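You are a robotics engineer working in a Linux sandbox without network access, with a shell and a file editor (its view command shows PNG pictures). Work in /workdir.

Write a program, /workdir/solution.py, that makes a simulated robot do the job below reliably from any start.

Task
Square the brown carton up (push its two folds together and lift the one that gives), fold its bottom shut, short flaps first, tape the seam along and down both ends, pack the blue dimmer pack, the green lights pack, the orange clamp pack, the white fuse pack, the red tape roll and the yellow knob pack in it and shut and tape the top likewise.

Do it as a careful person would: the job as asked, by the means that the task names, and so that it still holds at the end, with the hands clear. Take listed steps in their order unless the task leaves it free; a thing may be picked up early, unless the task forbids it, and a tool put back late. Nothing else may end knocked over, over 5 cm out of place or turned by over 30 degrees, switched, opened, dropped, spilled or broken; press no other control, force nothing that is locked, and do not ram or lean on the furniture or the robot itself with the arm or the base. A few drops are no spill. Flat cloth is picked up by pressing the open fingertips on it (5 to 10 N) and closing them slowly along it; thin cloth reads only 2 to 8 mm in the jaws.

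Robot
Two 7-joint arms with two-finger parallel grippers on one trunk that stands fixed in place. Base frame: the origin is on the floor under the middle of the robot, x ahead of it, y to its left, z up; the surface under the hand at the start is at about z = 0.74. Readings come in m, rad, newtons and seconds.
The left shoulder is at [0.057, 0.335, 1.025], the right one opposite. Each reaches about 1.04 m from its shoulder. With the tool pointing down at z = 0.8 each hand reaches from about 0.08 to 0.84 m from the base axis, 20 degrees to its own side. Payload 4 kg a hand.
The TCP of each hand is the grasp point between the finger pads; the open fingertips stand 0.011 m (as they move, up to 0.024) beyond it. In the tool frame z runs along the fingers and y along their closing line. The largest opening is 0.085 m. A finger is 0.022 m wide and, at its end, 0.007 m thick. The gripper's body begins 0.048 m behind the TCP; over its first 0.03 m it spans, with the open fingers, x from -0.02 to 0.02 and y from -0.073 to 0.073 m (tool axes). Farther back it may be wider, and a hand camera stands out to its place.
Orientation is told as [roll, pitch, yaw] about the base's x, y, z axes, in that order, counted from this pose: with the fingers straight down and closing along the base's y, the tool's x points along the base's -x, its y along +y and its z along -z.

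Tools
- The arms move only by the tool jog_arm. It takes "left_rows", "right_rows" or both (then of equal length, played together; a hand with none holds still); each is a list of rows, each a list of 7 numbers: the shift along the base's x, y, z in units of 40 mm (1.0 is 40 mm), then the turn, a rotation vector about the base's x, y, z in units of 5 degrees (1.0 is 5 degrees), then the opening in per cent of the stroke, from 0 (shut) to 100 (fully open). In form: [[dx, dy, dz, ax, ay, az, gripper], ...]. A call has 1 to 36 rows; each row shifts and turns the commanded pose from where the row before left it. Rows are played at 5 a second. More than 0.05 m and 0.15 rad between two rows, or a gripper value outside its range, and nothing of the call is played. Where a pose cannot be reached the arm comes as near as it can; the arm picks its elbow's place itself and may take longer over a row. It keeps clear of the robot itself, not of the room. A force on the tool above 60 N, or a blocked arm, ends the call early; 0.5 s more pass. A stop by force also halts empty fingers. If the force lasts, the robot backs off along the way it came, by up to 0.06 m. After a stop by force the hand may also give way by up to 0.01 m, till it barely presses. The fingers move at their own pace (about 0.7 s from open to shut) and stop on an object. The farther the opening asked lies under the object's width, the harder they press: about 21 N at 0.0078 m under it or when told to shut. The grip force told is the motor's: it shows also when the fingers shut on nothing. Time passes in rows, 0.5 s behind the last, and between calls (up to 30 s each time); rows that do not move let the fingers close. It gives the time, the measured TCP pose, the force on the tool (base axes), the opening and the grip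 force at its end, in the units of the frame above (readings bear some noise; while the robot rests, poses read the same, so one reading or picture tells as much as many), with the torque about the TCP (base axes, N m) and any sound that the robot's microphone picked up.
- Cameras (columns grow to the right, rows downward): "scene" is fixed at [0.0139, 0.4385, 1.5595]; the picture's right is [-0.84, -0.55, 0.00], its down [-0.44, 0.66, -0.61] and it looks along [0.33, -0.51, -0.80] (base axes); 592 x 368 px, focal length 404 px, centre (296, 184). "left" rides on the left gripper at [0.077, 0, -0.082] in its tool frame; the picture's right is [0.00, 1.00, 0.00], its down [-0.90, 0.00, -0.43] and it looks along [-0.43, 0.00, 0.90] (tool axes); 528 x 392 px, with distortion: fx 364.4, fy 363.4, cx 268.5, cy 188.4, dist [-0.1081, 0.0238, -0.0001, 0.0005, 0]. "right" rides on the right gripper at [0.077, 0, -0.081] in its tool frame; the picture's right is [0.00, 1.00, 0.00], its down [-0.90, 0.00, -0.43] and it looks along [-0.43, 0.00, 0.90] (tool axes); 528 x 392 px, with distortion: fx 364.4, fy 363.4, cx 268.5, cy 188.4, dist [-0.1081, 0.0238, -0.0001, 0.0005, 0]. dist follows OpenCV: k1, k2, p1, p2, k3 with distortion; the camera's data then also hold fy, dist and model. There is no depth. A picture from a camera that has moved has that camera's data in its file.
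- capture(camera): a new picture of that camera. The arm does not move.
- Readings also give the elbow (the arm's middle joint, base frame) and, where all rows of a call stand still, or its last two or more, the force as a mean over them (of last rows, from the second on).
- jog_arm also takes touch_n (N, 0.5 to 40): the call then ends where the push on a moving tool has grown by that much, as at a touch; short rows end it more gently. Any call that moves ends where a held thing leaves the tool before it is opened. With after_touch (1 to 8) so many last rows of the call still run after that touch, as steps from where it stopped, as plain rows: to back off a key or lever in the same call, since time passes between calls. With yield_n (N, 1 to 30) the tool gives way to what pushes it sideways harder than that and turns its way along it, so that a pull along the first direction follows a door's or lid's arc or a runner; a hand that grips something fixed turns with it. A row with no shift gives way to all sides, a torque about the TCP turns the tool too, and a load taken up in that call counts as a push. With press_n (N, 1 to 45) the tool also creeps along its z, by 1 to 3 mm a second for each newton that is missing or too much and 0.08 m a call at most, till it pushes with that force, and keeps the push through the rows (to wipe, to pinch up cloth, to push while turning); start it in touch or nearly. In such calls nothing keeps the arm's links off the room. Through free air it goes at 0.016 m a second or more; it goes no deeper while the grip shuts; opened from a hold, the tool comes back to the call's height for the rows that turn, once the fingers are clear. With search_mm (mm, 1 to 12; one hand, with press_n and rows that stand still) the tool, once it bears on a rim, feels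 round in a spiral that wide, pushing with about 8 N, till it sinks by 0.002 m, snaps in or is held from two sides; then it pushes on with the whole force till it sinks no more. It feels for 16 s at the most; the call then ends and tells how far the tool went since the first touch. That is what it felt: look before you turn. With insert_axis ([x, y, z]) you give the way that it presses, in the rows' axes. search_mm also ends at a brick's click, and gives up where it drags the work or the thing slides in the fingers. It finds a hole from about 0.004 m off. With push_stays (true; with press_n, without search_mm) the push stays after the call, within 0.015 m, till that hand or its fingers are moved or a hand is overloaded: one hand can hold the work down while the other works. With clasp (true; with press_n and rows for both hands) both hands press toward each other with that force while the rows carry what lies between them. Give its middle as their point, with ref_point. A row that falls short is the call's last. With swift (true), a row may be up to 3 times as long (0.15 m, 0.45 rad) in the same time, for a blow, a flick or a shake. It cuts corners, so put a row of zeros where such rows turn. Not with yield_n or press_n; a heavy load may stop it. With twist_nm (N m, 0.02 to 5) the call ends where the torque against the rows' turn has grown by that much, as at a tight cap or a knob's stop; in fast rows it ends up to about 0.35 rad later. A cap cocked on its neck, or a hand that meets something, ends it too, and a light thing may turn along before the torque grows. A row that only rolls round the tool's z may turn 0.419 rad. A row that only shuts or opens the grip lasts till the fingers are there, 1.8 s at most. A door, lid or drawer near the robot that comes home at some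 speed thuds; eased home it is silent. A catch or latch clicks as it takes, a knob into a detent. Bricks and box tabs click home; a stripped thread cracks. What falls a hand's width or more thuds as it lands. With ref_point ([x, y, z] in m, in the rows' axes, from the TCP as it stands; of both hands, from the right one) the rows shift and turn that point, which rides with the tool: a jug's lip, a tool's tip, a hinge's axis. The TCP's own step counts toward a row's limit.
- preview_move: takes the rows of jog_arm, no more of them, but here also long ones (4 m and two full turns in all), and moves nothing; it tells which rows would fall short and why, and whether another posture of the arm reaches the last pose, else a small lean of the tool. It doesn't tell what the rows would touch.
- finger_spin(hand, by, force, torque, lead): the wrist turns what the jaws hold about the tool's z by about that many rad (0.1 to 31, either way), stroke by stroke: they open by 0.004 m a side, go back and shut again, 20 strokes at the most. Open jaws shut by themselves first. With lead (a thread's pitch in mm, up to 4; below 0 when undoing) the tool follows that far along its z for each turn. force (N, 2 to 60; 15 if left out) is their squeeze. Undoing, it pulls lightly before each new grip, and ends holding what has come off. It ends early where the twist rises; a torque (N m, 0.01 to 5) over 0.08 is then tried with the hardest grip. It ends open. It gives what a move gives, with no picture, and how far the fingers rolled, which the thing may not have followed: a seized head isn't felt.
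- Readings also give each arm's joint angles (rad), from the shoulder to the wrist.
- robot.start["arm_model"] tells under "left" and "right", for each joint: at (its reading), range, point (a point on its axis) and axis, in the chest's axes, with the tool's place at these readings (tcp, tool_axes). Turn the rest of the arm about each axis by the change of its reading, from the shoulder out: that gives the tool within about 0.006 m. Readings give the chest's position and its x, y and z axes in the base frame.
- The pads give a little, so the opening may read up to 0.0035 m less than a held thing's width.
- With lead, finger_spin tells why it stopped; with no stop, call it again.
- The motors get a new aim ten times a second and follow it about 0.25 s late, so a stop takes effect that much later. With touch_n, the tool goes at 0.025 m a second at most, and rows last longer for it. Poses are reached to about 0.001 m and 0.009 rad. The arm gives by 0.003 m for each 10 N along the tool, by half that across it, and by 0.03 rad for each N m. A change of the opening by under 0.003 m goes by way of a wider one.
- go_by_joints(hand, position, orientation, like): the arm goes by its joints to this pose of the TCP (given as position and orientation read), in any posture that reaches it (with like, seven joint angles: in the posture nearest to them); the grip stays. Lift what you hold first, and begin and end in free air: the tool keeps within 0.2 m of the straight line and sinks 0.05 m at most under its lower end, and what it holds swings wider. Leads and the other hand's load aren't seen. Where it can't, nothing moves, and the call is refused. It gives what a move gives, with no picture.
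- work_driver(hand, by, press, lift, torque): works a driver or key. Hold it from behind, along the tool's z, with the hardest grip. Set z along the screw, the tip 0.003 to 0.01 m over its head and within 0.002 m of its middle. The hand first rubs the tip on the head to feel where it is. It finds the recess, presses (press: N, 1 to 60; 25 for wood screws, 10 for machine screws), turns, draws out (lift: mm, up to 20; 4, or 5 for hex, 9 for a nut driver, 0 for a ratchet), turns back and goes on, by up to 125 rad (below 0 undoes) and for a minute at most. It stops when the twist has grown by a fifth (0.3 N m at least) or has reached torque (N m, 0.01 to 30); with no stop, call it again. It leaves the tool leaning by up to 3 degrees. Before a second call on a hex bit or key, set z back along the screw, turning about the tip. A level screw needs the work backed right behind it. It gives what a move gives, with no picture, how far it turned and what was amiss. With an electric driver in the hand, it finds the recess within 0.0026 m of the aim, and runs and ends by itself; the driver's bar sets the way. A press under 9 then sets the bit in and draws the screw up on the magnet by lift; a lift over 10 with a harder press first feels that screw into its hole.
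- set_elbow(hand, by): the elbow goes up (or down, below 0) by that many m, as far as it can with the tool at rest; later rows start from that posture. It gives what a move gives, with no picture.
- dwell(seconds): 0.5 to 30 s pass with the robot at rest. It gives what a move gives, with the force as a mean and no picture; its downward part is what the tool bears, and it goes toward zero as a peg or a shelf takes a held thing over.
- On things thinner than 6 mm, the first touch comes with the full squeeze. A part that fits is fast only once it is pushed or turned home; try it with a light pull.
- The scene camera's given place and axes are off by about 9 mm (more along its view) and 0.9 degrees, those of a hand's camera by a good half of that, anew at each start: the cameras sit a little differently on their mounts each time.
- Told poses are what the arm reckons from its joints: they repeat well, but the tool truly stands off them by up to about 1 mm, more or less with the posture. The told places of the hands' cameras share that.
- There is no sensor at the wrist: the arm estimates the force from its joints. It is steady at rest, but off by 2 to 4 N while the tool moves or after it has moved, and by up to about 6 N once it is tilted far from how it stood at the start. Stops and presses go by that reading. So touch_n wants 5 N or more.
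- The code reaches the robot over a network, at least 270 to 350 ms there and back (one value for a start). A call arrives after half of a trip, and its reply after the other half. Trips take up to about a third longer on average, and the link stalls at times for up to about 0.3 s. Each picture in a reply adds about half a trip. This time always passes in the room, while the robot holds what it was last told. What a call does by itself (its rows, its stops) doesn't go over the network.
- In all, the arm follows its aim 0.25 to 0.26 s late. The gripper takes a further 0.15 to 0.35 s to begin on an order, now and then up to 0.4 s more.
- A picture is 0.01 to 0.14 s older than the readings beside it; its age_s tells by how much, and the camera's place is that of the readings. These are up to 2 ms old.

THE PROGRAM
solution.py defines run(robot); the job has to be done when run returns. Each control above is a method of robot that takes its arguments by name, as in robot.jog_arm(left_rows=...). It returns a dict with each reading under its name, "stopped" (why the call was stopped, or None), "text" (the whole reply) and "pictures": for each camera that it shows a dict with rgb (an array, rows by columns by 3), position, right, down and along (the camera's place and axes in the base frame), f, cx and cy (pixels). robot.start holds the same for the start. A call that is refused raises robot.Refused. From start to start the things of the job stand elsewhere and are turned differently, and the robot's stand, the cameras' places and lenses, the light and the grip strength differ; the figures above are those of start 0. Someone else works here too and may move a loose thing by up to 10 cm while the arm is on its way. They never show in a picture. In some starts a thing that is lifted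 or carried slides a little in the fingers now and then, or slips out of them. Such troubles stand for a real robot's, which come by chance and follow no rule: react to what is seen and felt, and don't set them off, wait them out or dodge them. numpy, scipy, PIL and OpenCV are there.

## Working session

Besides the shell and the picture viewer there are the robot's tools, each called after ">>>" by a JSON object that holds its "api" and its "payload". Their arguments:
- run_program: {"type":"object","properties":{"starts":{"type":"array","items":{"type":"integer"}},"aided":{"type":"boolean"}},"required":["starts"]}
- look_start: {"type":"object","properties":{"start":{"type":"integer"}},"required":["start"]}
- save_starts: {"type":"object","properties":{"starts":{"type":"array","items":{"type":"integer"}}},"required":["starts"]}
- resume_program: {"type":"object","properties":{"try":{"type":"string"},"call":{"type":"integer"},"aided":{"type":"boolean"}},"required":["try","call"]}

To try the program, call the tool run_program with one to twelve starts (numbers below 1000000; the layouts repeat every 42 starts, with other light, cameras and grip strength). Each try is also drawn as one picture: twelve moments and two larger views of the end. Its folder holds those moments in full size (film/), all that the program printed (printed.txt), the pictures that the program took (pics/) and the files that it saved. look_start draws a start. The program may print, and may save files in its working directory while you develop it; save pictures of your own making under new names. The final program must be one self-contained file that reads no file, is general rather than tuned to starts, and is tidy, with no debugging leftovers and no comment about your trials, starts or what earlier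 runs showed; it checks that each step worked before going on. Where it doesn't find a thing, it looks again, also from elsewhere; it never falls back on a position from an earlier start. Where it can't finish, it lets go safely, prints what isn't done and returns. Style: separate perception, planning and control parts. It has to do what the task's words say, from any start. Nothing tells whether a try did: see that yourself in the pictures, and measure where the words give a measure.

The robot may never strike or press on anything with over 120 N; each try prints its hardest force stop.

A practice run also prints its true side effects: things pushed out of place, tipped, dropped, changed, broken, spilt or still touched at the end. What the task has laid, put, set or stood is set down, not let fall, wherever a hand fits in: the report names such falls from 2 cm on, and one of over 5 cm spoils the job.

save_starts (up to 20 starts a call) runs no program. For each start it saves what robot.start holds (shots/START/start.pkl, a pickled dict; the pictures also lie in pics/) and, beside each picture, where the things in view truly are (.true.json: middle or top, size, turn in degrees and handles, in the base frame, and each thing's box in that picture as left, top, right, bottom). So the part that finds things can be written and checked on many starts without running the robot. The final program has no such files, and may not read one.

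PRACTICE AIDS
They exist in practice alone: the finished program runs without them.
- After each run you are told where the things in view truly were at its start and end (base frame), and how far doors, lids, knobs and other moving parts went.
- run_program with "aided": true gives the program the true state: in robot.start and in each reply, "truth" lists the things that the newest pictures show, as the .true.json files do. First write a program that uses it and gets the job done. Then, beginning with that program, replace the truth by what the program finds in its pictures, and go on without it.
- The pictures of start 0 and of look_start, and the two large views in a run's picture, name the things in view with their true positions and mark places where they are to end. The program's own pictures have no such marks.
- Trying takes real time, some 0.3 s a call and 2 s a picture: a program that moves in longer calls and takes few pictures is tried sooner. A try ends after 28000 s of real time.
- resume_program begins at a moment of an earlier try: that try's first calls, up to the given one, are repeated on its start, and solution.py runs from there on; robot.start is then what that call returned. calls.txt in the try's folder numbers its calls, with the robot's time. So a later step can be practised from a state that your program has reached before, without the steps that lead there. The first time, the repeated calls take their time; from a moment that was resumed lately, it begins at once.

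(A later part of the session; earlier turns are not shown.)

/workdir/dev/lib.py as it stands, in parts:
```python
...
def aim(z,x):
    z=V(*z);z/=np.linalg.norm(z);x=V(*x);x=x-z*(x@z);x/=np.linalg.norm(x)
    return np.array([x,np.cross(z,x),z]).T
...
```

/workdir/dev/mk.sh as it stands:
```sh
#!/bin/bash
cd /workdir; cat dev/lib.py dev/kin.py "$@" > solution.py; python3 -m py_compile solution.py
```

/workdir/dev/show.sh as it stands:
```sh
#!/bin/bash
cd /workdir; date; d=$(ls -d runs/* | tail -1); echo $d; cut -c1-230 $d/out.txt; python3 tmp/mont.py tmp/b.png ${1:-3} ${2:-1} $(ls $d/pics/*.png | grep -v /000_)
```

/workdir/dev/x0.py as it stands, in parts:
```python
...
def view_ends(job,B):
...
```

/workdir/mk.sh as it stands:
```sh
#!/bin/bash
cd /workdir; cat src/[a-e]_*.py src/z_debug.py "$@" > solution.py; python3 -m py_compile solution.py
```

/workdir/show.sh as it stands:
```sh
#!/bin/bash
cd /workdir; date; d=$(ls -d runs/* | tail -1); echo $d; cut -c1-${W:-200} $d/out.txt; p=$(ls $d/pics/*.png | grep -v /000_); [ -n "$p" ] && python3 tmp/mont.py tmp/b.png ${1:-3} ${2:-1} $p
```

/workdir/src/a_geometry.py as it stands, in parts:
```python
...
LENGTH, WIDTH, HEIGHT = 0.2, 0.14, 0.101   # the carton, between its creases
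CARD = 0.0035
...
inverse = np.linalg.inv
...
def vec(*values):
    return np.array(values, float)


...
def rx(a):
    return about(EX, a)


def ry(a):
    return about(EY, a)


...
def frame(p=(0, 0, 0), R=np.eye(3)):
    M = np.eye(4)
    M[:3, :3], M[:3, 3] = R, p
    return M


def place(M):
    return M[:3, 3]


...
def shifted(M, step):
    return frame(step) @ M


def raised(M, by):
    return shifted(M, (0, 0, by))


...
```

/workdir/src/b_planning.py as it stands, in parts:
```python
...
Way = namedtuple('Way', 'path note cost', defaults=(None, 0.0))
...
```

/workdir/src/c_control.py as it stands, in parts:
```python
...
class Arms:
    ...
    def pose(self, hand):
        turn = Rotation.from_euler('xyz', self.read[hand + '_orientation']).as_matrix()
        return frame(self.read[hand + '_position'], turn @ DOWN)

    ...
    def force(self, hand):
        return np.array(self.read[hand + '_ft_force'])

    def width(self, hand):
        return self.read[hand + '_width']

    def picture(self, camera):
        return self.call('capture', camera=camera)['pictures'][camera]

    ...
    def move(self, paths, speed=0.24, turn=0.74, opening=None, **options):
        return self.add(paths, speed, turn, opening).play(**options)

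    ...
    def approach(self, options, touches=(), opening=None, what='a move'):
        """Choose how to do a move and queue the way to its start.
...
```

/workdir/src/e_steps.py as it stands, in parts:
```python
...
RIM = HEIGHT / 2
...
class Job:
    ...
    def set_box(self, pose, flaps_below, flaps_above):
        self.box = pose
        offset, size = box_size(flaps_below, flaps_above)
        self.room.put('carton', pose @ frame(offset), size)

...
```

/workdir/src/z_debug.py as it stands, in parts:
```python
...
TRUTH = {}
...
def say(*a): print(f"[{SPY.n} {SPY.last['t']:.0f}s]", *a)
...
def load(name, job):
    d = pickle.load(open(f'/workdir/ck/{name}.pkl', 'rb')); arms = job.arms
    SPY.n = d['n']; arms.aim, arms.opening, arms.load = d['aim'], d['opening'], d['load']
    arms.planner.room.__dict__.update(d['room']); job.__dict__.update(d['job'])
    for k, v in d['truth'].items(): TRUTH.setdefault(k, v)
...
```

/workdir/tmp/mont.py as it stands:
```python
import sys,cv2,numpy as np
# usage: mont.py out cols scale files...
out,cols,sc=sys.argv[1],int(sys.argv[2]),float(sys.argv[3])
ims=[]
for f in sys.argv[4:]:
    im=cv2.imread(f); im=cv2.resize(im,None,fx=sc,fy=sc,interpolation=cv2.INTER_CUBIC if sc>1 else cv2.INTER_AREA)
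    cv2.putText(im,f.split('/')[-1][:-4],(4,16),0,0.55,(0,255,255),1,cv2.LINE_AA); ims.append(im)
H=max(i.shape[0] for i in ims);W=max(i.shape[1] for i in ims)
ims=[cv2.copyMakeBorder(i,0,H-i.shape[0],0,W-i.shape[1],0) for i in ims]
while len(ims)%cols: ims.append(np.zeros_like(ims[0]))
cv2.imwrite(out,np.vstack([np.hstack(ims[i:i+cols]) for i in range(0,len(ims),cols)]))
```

View /workdir/tmp/b.png

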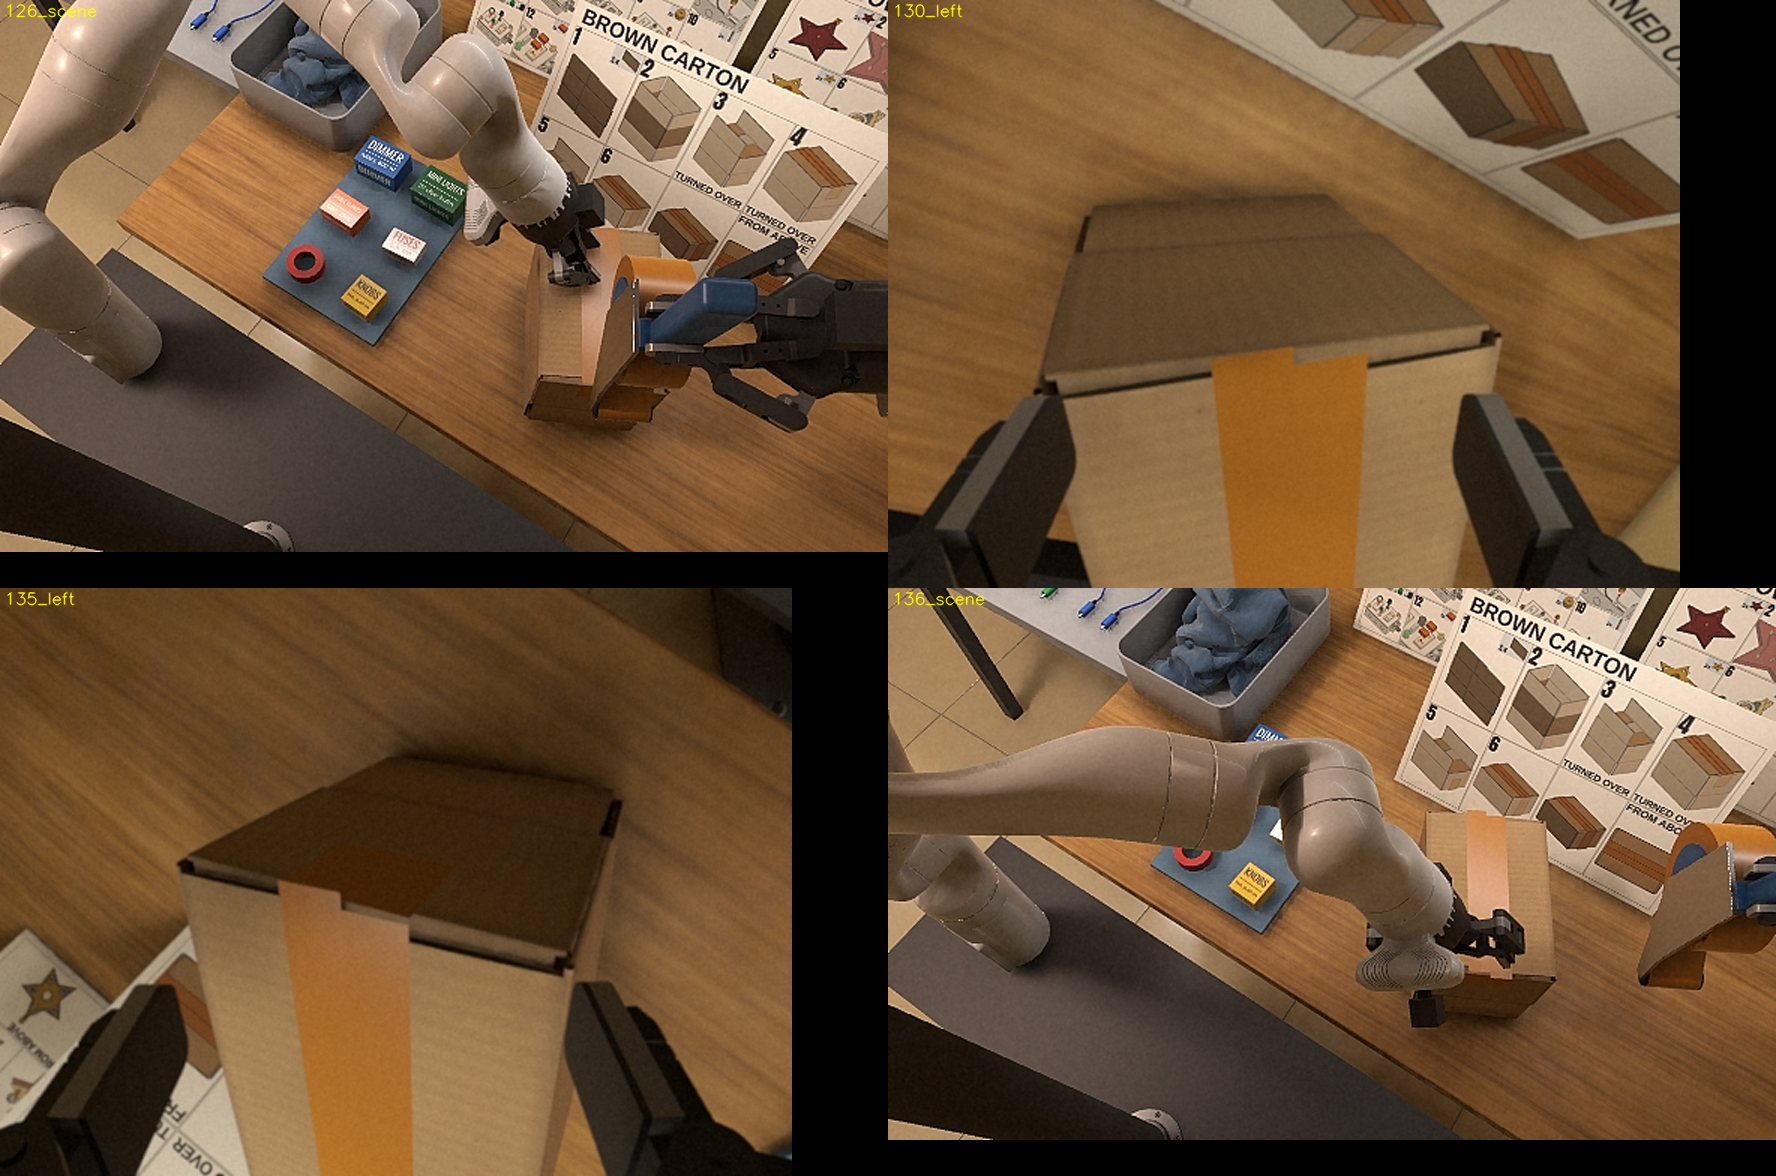

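```bash
cd /workdir && cat > dev/x6.py <<'E'
def main(robot):
    job=Job(robot); arms=job.arms; load('gun',job); GT=job.GT
    B=job.box@frame((-0.001,0,0)); job.set_box(B,1,0)
    top=RIM+CARD/2; end=LENGTH/2+CARD; r=0.012
    def W(x,z,phi): return B@frame((x,0,z),ry(phi)@rx(90))@GT
    def rep(t,pic=False):
        if pic: arms.picture('scene')
        G=inverse(B)@arms.pose('right')@inverse(GT); R=B[:3,:3].T; c=TRUTH['brown carton']
        say(t,'roller',((place(G)-vec(0,0,top))*1000).round(1),'F',(R@arms.force('right')).round(1),'M',(R@arms.read['right_wrist_torque']).round(2),'FL',(R@arms.force('left')).round(1),'w%.1f'%(1000*arms.width('right')),c['centre'],c['yaw'],c['tilt'])
    arms.move({'left':raised(arms.aim['left'],-0.004)},speed=0.03); rep('held')
    path=[W(end+r+0.02,top+0.06,86),W(end+r+0.015,top-0.055,86),W(end+r,top-0.055,86),W(end+r,top+r,86),W(0.02,top+r,86)]
    arms.approach({'right':[Way(path)]},('carton',))
    arms.move({'right':path[1]},speed=0.1); rep('free')
    for phi,d in ((86,-0.008),(86,-0.012),(86,-0.017),(100,-0.006),(100,-0.012)):
        print('---',phi,d)
        arms.move({'right':W(end+r+0.01,top-0.06,phi)},speed=0.06)
        arms.move({'right':W(end+r+d,top-0.06,phi)},speed=0.03); rep('press')
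        arms.move({'right':W(end+r+d,top-0.012,phi)},speed=0.04); rep('up')
        if 'rip' in arms.read['text']: break
        arms.move({'right':W(end+r+0.01,top-0.012,phi)},speed=0.04)
    arms.move({'right':[W(end+r+0.005,top-0.005,phi),W(end+r+0.005,top+0.015,phi),W(end+r+0.005,top+0.15,86),shifted(W(0,top+0.15,86),(0,-0.15,0))]},speed=0.1)
    view_ends(job,B)
E
./mk.sh dev/x0.py dev/x6.py
```

```text
(no output)
```

>>> {"api": "resume_program", "payload": {"try": "026_start19", "call": 59, "aided": true}}

```text
start 19: the program ran to its end; ended at 187 s after 20 calls; force stops 0; side effects: ct gun is still touched; picture: runs/033_start19/film.png
truly, at the start (base frame, m): brown carton middle [0.37, -0.125, 0.742], turned -90.0 degrees; blue dimmer pack middle [0.49, 0.192, 0.771], turned -88.0 degrees; brown carton inside top [0.325, -0.125, 0.813], turned -90.0 degrees; green lights pack middle [0.49, 0.086, 0.771], turned -92.0 degrees; orange clamp pack middle [0.39, 0.192, 0.766], turned -93.0 degrees; white fuse pack middle [0.39, 0.086, 0.762], turned -86.0 degrees; red tape roll middle [0.292, 0.192, 0.76], turned -90.0 degrees; yellow knob pack middle [0.292, 0.086, 0.765], turned -94.0 degrees; carton leaflet middle [0.66, -0.195, 0.873], turned -90.0 degrees; brown carton back top flap middle [0.456, -0.265, 0.751], turned to 0.0 degrees (shut 90.0, open 0.0); brown carton back wall middle [0.37, -0.265, 0.751], turned to 178.0 degrees (shut 90.0, open 0.0); brown carton front top flap middle [0.456, -0.125, 0.742], turned to 0.0 degrees (shut 90.0, open 0.0); brown carton left top flap middle [0.452, -0.095, 0.748], turned to 0.0 degrees (shut 90.0, open 0.0); brown carton left wall middle [0.37, -0.095, 0.748], turned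 to 2.0 degrees (shut 90.0, open 0.0); goods board middle [0.39, 0.14, 0.745], turned -90.0 degrees; brown carton back bottom flap middle [0.284, -0.265, 0.751], turned to 0.0 degrees (shut 90.0, open 0.0)
truly, at the end (base frame, m): brown carton middle [0.361, -0.137, 0.861], turned -152.0 degrees; blue dimmer pack middle [0.49, 0.192, 0.771], turned -88.0 degrees; brown carton inside top [0.395, -0.2, 0.906], turned -152.0 degrees; white fuse pack middle [0.39, 0.086, 0.762], turned -86.0 degrees; red tape roll middle [0.292, 0.192, 0.76], turned -90.0 degrees; yellow knob pack middle [0.292, 0.086, 0.765], turned -94.0 degrees; blue tape gun middle [0.43, -0.329, 1.208], turned 36.0 degrees; brown carton right bottom flap middle [0.334, -0.234, 0.907], turned to 92.1 degrees (shut 90.0, open 0.0); brown carton front bottom flap middle [0.374, -0.162, 0.934], turned to 53.2 degrees (shut 90.0, open 0.0); brown carton right wall middle [0.302, -0.25, 0.861], turned to 87.2 degrees (shut 90.0, open 0.0); brown carton back bottom flap middle [0.41, -0.241, 0.933], turned to 53.2 degrees (shut 90.0, open 0.0); brown carton left bottom flap middle [0.449, -0.168, 0.908], turned to 90.7 degrees (shut 90.0, open 0.0); brown carton back wall middle [0.423, -0.266, 0.861], turned to 92.8 degrees (shut 90.0, open 0.0); brown carton right top flap middle [0.302, -0.25, 0.779], turned to -0.0 degrees (shut 90.0, open 0.0); brown carton front top flap middle [0.361, -0.137, 0.775], turned to 0.5 degrees (shut 90.0, open 0.0); brown carton left wall middle [0.482, -0.153, 0.861], turned to 87.2 degrees (shut 90.0, open 0.0)
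truly, parts that move: brown carton back top flap turns from 90 (shut) to 0 (open) degrees: 0 at the start, 0 to 0 on the way, 0 at the end; brown carton back wall turns from 90 (shut) to 0 (open) degrees: 178 at the start, 92.7 to 178 on the way, 92.8 at the end; brown carton front top flap turns from 90 (shut) to 0 (open) degrees: 0 at the start, 0 to 0.5 on the way, 0.5 at the end; brown carton left top flap turns from 90 (shut) to 0 (open) degrees: 0 at the start, 0 to 0 on the way, -0 at the end; brown carton left wall turns from 90 (shut) to 0 (open) degrees: 2 at the start, 2 to 87.3 on the way, 87.2 at the end; brown carton back bottom flap turns from 90 (shut) to 0 (open) degrees: 0 at the start, 0 to 90.4 on the way, 53.2 at the end; brown carton right bottom flap turns from 90 (shut) to 0 (open) degrees: 92.1 at the start, 92.1 to 92.1 on the way, 92.1 at the end; brown carton front bottom flap turns from 90 (shut) to 0 (open) degrees: 87.1 at the start, 53.2 to 90.3 on the way, 53.2 at the end
```

```bash
cd /workdir && W=230 ./show.sh 4 0.9
```

```text
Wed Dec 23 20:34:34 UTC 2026
runs/033_start19
[60 142s] held roller [ -38.1 -405.8  104.6] F [-0.3  1.3 -6.1] M [-0.22  0.29 -0.05] FL [ 0.1 -1.5 12.9] w22.1 [0.361, -0.136, 0.861] -152.0 90
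[60 142s]   plan 0.1s cost 2.6 [('r', '1.6', 0, 0, [-0.4, 0.9, -0.8, 1.0, -0.7, 1.8, -1.3])]
[63 153s] free roller [130.7   0.6 -55.7] F [-0.9  0.6 -3.7] M [-0.24  0.22  0.13] FL [ 1.1 -0.3 13.3] w22.1 [0.361, -0.137, 0.861] -152.0 90
--- 86 -0.008
[65 155s] press roller [112.3  -0.4 -60.5] F [ 1.4 -0.5 -3. ] M [-0.23 -0.31 -0.01] FL [ 0.5 -0.1 13.9] w22.1 [0.361, -0.137, 0.861] -152.0 90
[66 157s] up roller [111.5  -0.9 -12.6] F [ 0.6  0.5 -5.1] M [-0.11 -0.34 -0.19] FL [ 0.6 -0.1 13.9] w22.1 [0.361, -0.137, 0.861] -152.0 90
--- 86 -0.012
[69 162s] press roller [110.6  -0.6 -60.2] F [ 3.8  0.7 -4.1] M [-0.12 -0.63  0.12] FL [ 0.8 -1.3 13. ] w22.1 [0.361, -0.137, 0.861] -152.0 90
  [70] TEXT ['heard: rip']
[70 164s] up roller [109.8  -2.  -13. ] F [ 1.2  1.8 -6.8] M [ 0.06 -0.59 -0.38] FL [ 0.1 -1.5 12.9] w22.1 [0.361, -0.137, 0.861] -152.0 90
  [71] TEXT ['heard: snap']
[72 171s]   plan 0.0s cost 0.6 [('l', '0.3', 0, 1, None)]
[74 176s]   plan 0.3s cost 1.1 [('l', '1.1', 1, 0, [-1.6, -0.5, -2.6, 1.6, -0.4, 0.7, 1.8])]
```

View /workdir/tmp/b.png

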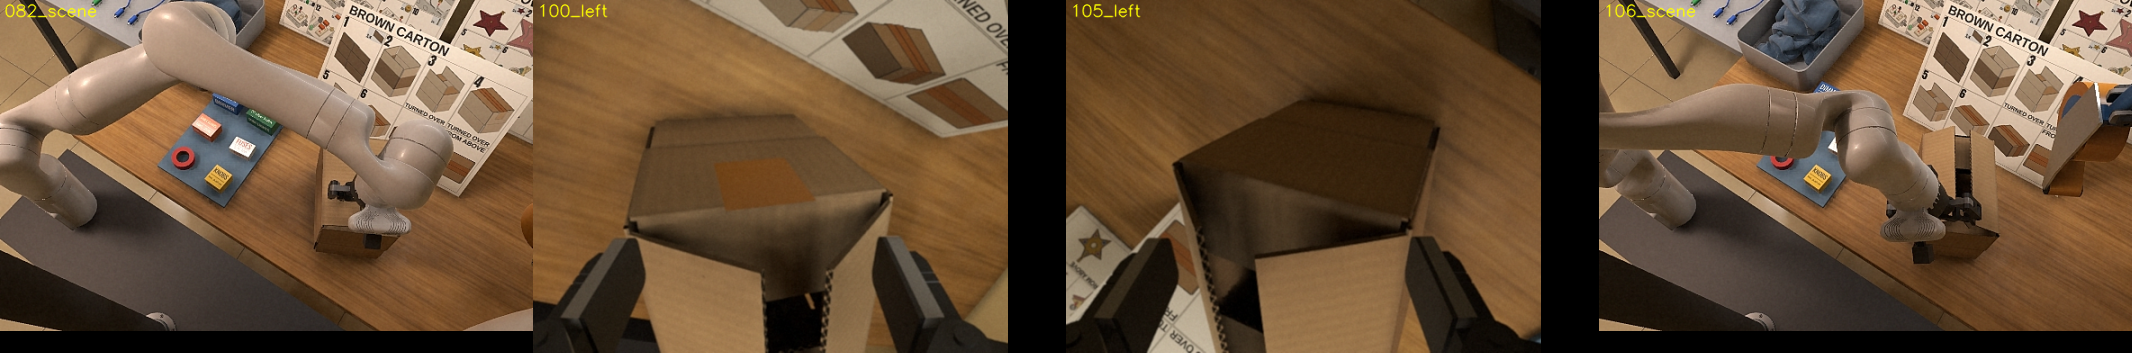

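```bash
cd /workdir; ls; ls src dev ck; wc -l src/*.py dev/*.py; cat mk.sh dry.sh show.sh
```

```text
__pycache__
ck
dev
dry.sh
mk.sh
pics
runs
shots
show.sh
solution.py
src
start0
tmp
ck:
gun.pkl
half.pkl
leg.pkl
long.pkl
short.pkl
squared.pkl
stood.pkl
turned.pkl

dev:
cam.py
e1.py
e2.py
e3.py
e4.py
e5.py
gun.py
kin.py
lib.py
log.py
mk.sh
mock.py
off.py
show.sh
x0.py
x1.py
x2.py
x3.py
x4.py
x5.py
x6.py

src:
a_geometry.py
b_planning.py
c_control.py
e_steps.py
z_debug.py
  145 src/a_geometry.py
  235 src/b_planning.py
  133 src/c_control.py
  171 src/e_steps.py
   68 src/z_debug.py
   24 dev/cam.py
   19 dev/e1.py
   40 dev/e2.py
   49 dev/e3.py
   43 dev/e4.py
   21 dev/e5.py
   12 dev/gun.py
  106 dev/kin.py
   97 dev/lib.py
   13 dev/log.py
   40 dev/mock.py
    9 dev/off.py
   31 dev/x0.py
   13 dev/x1.py
   21 dev/x2.py
   19 dev/x3.py
   29 dev/x4.py
   42 dev/x5.py
   22 dev/x6.py
 1402 total
#!/bin/bash
cd /workdir; cat src/[a-e]_*.py src/z_debug.py "$@" > solution.py; python3 -m py_compile solution.py
#!/bin/bash
cd /workdir/tmp/w; python3 ../../dev/mock.py "$@" | cut -c1-220 | grep -v "F\[" | grep -v "^{"
#!/bin/bash
cd /workdir; date; d=$(ls -d runs/* | tail -1); echo $d; cut -c1-${W:-200} $d/out.txt; p=$(ls $d/pics/*.png | grep -v /000_); [ -n "$p" ] && python3 tmp/mont.py tmp/b.png ${1:-3} ${2:-1} $p
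```

```bash
cd /workdir; cat src/a_geometry.py src/b_planning.py
```

```text
"""Square up a flat carton, shut and tape its bottom, pack six goods, shut and tape its top.

Parts: geometry, planning (kinematics, room, posture choice), control (the two arms),
perception (what the cameras show) and the steps of the job.
Lengths are in metres, angles in degrees; poses are 4 x 4 matrices in the base frame.
"""
import itertools
import re
from collections import namedtuple

import cv2
import numpy as np
from scipy import ndimage, optimize
from scipy.spatial.transform import Rotation

# ---------------------------------------------------------------- geometry

HANDS = ('left', 'right')
SIDE = {'left': 1, 'right': -1}
OTHER = {'left': 'right', 'right': 'left'}
DOWN = np.diag([-1.0, 1.0, -1.0])   # tool axes with the fingers straight down
EX, EY, EZ = np.eye(3)
TABLE_Z = 0.74
STROKE = 0.085                      # largest opening of a gripper
FINGER = 0.011                      # half the width of a finger

LENGTH, WIDTH, HEIGHT = 0.2, 0.14, 0.101   # the carton, between its creases
CARD = 0.0035
FLAP = 0.07

inverse = np.linalg.inv
norm = np.linalg.norm


class Trouble(Exception):
    """A step did not work and cannot be made good."""


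def vec(*values):
    return np.array(values, float)


def unit(v):
    return v / norm(v)


def sin(a):
    return np.sin(np.radians(a))


def cos(a):
    return np.cos(np.radians(a))


def atan2(y, x):
    return np.degrees(np.arctan2(y, x))


def wrap(a, period=360):
    return (a + period / 2) % period - period / 2


def about(axis, a):
    return Rotation.from_rotvec(np.radians(a) * axis).as_matrix()


def rx(a):
    return about(EX, a)


def ry(a):
    return about(EY, a)


def rz(a):
    return about(EZ, a)


def frame(p=(0, 0, 0), R=np.eye(3)):
    M = np.eye(4)
    M[:3, :3], M[:3, 3] = R, p
    return M


def place(M):
    return M[:3, 3]


def yaw_of(M):
    return atan2(M[1, 0], M[0, 0])


def apply(M, points):
    return np.asarray(points, float) @ M[:3, :3].T + M[:3, 3]


def shifted(M, step):
    return frame(step) @ M


def raised(M, by):
    return shifted(M, (0, 0, by))


def with_point(point, R, offset):
    """The pose with axes R whose own point `offset` lies at `point`."""
    return frame(np.asarray(point, float) - R @ np.asarray(offset, float), R)


def axes_from(z, x):
    """Axes with the given z, and x as near to the given one as can be."""
    z = unit(np.asarray(z, float))
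    x = unit(x - z * (x @ z))
    return np.column_stack([x, np.cross(z, x), z])


def turn_between(A, B):
    """Rotation vector (rad) from pose A to pose B."""
    return Rotation.from_matrix(B[:3, :3] @ A[:3, :3].T).as_rotvec()


def blend(A, B, share):
    R = Rotation.from_rotvec(turn_between(A, B) * share).as_matrix() @ A[:3, :3]
    return frame(place(A) + (place(B) - place(A)) * share, R)


def pieces(A, B, step, turn):
    """How many pieces of at most `step` m and `turn` rad lead from A to B."""
    return max(1, int(np.ceil(max(norm(place(B) - place(A)) / step, norm(turn_between(A, B)) / turn) - 1e-6)))


def refine(*paths, step=0.04, turn=0.16):
    """Paths of equal length, cut into short pieces together."""
    fine = [[path[0]] for path in paths]
    for i in range(1, len(paths[0])):
        n = max(pieces(path[i - 1], path[i], step, turn) for path in paths)
        for path, out in zip(paths, fine):
            out += [blend(path[i - 1], path[i], (j + 1) / n) for j in range(n)]
    return fine


def tip_depth(opening):
    """How far the fingertips stand beyond the TCP at this opening."""
    return float(np.interp(opening, (0, 0.02, 0.045, 0.065, STROKE), (0.024, 0.0235, 0.021, 0.017, 0.011)))


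# ---------------------------------------------------------------- planning

# Balls that cover the hand (x, y, z in the tool frame, radius): wrist, cameras, links, fingertips.
HAND_BALLS = np.array([
    (0, 0, -0.25, 0.046), (0, 0, -0.18, 0.046), (0, 0, -0.11, 0.046), (-0.035, 0, -0.09, 0.025),
    (0.05, 0.02, -0.17, 0.03), (0.05, -0.02, -0.17, 0.03), (0.075, 0, -0.09, 0.027),
    (0, 0.042, -0.055, 0.026), (0, -0.042, -0.055, 0.026), (0, 0.03, 0, 0.016), (0, -0.03, 0, 0.016)])
UPPER_ARM = ((0.2, 0.052), (0.4, 0.052), (0.6, 0.052), (0.8, 0.056), (1.0, 0.062))   # share of the link, radius
FOREARM = ((0.25, 0.052), (0.5, 0.048), (0.75, 0.048), (1.0, 0.052))
ARM = slice(0, len(UPPER_ARM) + len(FOREARM) + 1)       # links and wrist among an arm's balls
HAND = slice(ARM.stop, None)
TIPS = slice(ARM.stop + len(HAND_BALLS) - 3, ARM.stop + len(HAND_BALLS) - 1)
NO_LOAD = np.zeros((0, 4))
BARRED = 100.0                                          # cost of a plan that can't be carried out

GOOD = 1.0                                              # cost below which no better plan is sought
LOST = 0.04                                             # miss (m, rad) at which an arm has lost its path

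# One way to do a move with one hand: its path (from free air on), what the step wants back, an extra cost.
Way = namedtuple('Way', 'path note cost', defaults=(None, 0.0))
Plan = namedtuple('Plan', 'cost way lead joints after lead_balls work_balls')


def shortfall(value, wanted, least, scale):
    """Cost of a margin that is smaller than wanted."""
    return np.maximum(0, wanted - value) / scale + BARRED * (value < least)


class Chain:
    """Kinematics of one arm, for many joint vectors at once."""

    def __init__(self, model, chest):
        self.home = np.array(model['at'])
        self.limits = np.array(model['range'])
        self.points = np.array(model['point']) + chest
        self.axes = np.array([unit(np.array(a)) for a in model['axis']])
        u, _, vt = np.linalg.svd(np.array(model['tool_axes']).T)
        self.tool = frame(np.array(model['tcp']) + chest, u @ vt)
        self.skew = np.array([np.cross(np.eye(3), a) for a in self.axes])
        self.shoulder = self.points[1]

    def forward(self, q):
        """Tool places, tool axes, joint places and joint axes."""
        d = (q - self.home)[..., None, None]
        turns = np.eye(3) + np.sin(d) * self.skew + (1 - np.cos(d)) * (self.skew @ self.skew)
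        R, t = np.broadcast_to(np.eye(3), (len(q), 3, 3)), np.zeros((len(q), 3))
        joints, axes = np.empty((2, len(q), 7, 3))
        for i in range(7):
            joints[:, i], axes[:, i] = R @ self.points[i] + t, R @ self.axes[i]
            R = R @ turns[:, i]
            t = joints[:, i] - R @ self.points[i]
        return R @ place(self.tool) + t, R @ self.tool[:3, :3], joints, axes

    def step(self, q, goal, damping=1e-5):
        """One least-squares step toward the goal, and the miss before it."""
        p, R, joints, axes = self.forward(q)
        J = np.concatenate([np.cross(axes, p[:, None] - joints), axes], 2)
        miss = np.hstack([place(goal) - p, Rotation.from_matrix(goal[:3, :3] @ R.transpose(0, 2, 1)).as_rotvec()])
        dq = (J @ np.linalg.solve(J.transpose(0, 2, 1) @ J + damping * np.eye(6), miss[..., None]))[..., 0]
        return q + dq / np.maximum(1, 2 * np.abs(dq).max(1, keepdims=True)), np.abs(miss).max(1)

    def margin(self, q):
        return np.minimum(q - self.limits[:, 0], self.limits[:, 1] - q).min(-1)

    def reaches(self, path):
        """A quick test: does the wrist stay within the arm's span?"""
        span = norm([apply(M, (0, 0, -0.3095)) - self.shoulder for M in path], axis=1)
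        return span.min() > 0.252 and span.max() < 0.728

    def postures(self, goal, tries=120):
        q = np.random.default_rng(0).uniform(*self.limits.T, (tries, 7))
        for i in range(20):
            q, miss = self.step(q, goal, 1e-3 if i < 15 else 1e-5)
        q = wrap(q, 2 * np.pi)
        return q[(miss < 1e-3) & (self.margin(q) > 0.06)]

    def track(self, q, path):
        """Joint angles along the path from each start q, as the arm's own control finds them."""
        course, worst = [], np.zeros(len(q))
        for goal in path:
            q, _ = self.step(q, goal)
            q, miss = self.step(q, goal)
            course.append(q)
            worst = np.maximum(worst, miss)
        return np.stack(course, 1), worst

    def balls(self, q, load=NO_LOAD):
        """Balls (x, y, z, radius) that cover the arm and its load; q may have any leading shape."""
        p, R, joints, _ = self.forward(q.reshape(-1, 7))
        links = [joints[:, a] + (joints[:, a + 2] - joints[:, a]) * share
                 for a, link in ((1, UPPER_ARM), (3, FOREARM)) for share, _ in link]
        hand = np.vstack([HAND_BALLS, load])
        centres = np.concatenate([np.stack(links, 1), p[:, None] + hand[:, :3] @ R.transpose(0, 2, 1)], 1)
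        radii = np.concatenate([[r for _, r in UPPER_ARM + FOREARM], hand[:, 3]])
        balls = np.concatenate([centres, np.broadcast_to(radii[:, None], (len(p), len(radii), 1))], 2)
        return balls.reshape(*q.shape[:-1], len(radii), 4)


def ball_gap(a, b):
    """Smallest gap between two sets of balls (last but one axis)."""
    d = norm(a[..., :, None, :3] - b[..., None, :, :3], axis=-1) - a[..., :, None, 3] - b[..., None, :, 3]
    return d.min((-1, -2))


class Room:
    """What the arms must keep clear of: the robot's stand, the table, the wall and named blocks."""

    def __init__(self):
        self.wall_y = -0.68
        self.blocks = {}

    def put(self, name, pose, size):
        self.blocks[name] = inverse(pose), np.asarray(size) / 2

    def drop(self, name):
        self.blocks.pop(name, None)

    def gap(self, balls, but=()):
        p = balls[..., :3]
        x, y, z = np.moveaxis(p, -1, 0)
        gaps = [y - self.wall_y, np.hypot(x + 0.05, y) - 0.04,
                np.hypot(np.hypot(x - 0.06, np.abs(y) - 0.33), np.maximum(z - 0.96, 0)) - 0.05]
        if 'table' not in but:
            gaps.append(z - TABLE_Z)
        for name, (into, half) in self.blocks.items():
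            if name not in but:
                out = np.abs(apply(into, p)) - half
                gaps.append(norm(np.maximum(out, 0), axis=-1) + np.minimum(out.max(-1), 0))
        return np.minimum.reduce(gaps) - balls[..., 3]


class Planner:
    """Chooses among ways to do a move, and finds the postures and approaches for it."""

    def __init__(self, start, room):
        self.room = room
        self.chains = {h: Chain(start['arm_model'][h], np.array(start['chest position'])) for h in HANDS}

    def rate(self, hand, course, load, touches=None):
        """Cost of each joint course, and its balls. `touches` names what the hand works on."""
        chain = self.chains[hand]
        balls = chain.balls(course, load)
        cost = shortfall(self.room.gap(balls[:, :, 1:ARM.stop]).min((1, 2)), 0.06, 0.015, 0.03)
        if touches is None:
            gaps = self.room.gap(balls[:, :, HAND]).min(2)
            cost += shortfall(gaps.min(1), np.minimum(0.035, gaps[:, 0]), np.minimum(0.008, gaps[:, 0] - 0.003), 0.02)
        else:
            cost += shortfall(self.room.gap(balls[:, :, HAND], touches).min((1, 2)), 0.015, -0.004, 0.015)
        own = ball_gap(balls[:, :, :len(UPPER_ARM)], balls[:, :, HAND]).min(1)
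        cost += shortfall(own, 0.05, 0.015, 0.03) + shortfall(chain.margin(course).min(1), 0.25, 0.05, 0.12)
        if course.shape[1] > 1:
            cost += shortfall(-np.abs(np.diff(course, axis=1)).max((1, 2)), -0.3, -0.9, 0.15)
        return cost, balls

    def leads(self, hand, start, goal):
        """Ways through the air from one pose to another: straight, over, or back toward the arm's own side."""
        twist = np.degrees(turn_between(start, goal)[2])
        home = vec(0.42, 0.22 * SIDE[hand], 1.1)
        for extra in (0, -360 * np.sign(twist)) if abs(twist) > 80 else (0,):
            for lift, pull in ((0, 0), (0.09, 0), (0.05, 0.45)):
                vias = [blend(start, goal, share) for share in (0.25, 0.5, 0.75)]
                yield [frame(place(M) + EZ * lift + (home - place(M)) * pull, rz(extra * (i + 1) / 4) @ M[:3, :3])
                       for i, M in enumerate(vias)] + [goal] if extra or lift else [goal]

    def direct_plans(self, hand, q0, start, way, path, load, touches):
        """Plans that go through the air to the start of a fine path in the posture the arm has."""
        chain, found = self.chains[hand], []
        for lead in self.leads(hand, start, path[0]):
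            fine, = refine([start] + lead)
            if chain.reaches(fine[1:]):
                course, miss = chain.track(q0[None], fine + path)
                lead_cost, lead_balls = self.rate(hand, course[:, :len(fine)], load)
                work_cost, work_balls = self.rate(hand, course[:, len(fine):], load, touches)
                cost = way.cost + lead_cost[0] + work_cost[0] + BARRED * (miss[0] > LOST) + 0.012 * len(fine)
                found.append(Plan(cost, way, lead, None, [], lead_balls[0], work_balls[0]))
                if cost < GOOD:
                    break
        return found

    def swung_plans(self, hand, q0, start, way, path, load, touches):
        """Plans that swing the arm by its joints into another posture for the path."""
        chain, found = self.chains[hand], []
        postures = chain.postures(path[0])
        if not len(postures):
            return found
        courses, miss = chain.track(postures, path)
        work_cost, work_balls = self.rate(hand, courses, load, touches)
        work_cost += way.cost + BARRED * (miss > LOST) + 0.3 + 0.25 * np.abs(postures - q0).max(1)
        keep = [i for i in np.argsort(work_cost)[:14] if work_cost[i] < BARRED]
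        for lift in (0, 0.12) if keep else ():
            up, down = refine([start, raised(start, lift)])[0], refine([path[0], raised(path[0], lift)])[0]
            (before, miss_up), (after, miss_down) = chain.track(q0[None], up), chain.track(postures[keep], down)
            swing = before[:, -1:] + (after[:, -1:] - before[:, -1:]) * np.linspace(0, 1, 24)[:, None]
            course = np.concatenate([np.repeat(before, len(keep), 0), swing, after[:, ::-1]], 1)
            cost, balls = self.rate(hand, course, load)
            cost += work_cost[keep] + BARRED * (np.maximum(miss_up, miss_down) > LOST) + 2 * lift
            found += [Plan(cost[j], way, up[-1:] if lift else [], after[j, -1], [down[-1], path[0]], balls[j], work_balls[i])
                      for j, i in enumerate(keep)]
        return found

    def choose(self, arms, ways, touches):
        """The best of the ways for one hand or both: (cost, [(hand, plan), ...] in the order to approach)."""
        ways = {h: [way for way in ways[h] if self.chains[h].reaches(way.path)] for h in ways}
        if not all(ways.values()):
            return BARRED, None
        fine = iter(refine(*(way.path for h in ways for way in ways[h])))
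        ways = {h: [(way, next(fine)) for way in ways[h]] for h in ways}
        now = {h: self.chains[h].balls(arms.joints(h), arms.load[h]) for h in HANDS}
        plans, best = {h: [] for h in ways}, (BARRED, None)

        def apart(a, b):
            return shortfall(np.min(ball_gap(a, b)), 0.045, 0.008, 0.025)

        for search in (self.direct_plans, self.swung_plans):
            for h in ways:
                for way, path in ways[h]:
                    found = search(h, arms.joints(h), arms.aim[h], way, path, arms.load[h], touches)
                    plans[h] += sorted(found, key=lambda plan: plan.cost)[:6]
                plans[h] = sorted(plans[h], key=lambda plan: plan.cost)[:16]
            for chosen in itertools.product(*plans.values()):
                cost = sum(plan.cost for plan in chosen)
                for order in itertools.permutations(zip(ways, chosen)) if cost < best[0] else ():
                    (first, a), (_, b) = order[0], order[-1]
                    clash = apart(a.lead_balls, now[OTHER[first]])
                    if len(order) == 2:
                        clash += apart(b.lead_balls, a.work_balls[0]) + apart(a.work_balls, b.work_balls)
                    else:
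                        clash += apart(a.work_balls, now[OTHER[first]])
                    if cost + clash < best[0]:
                        best = (cost + clash, order)
            if best[0] < GOOD * len(ways):
                break
        return best
```

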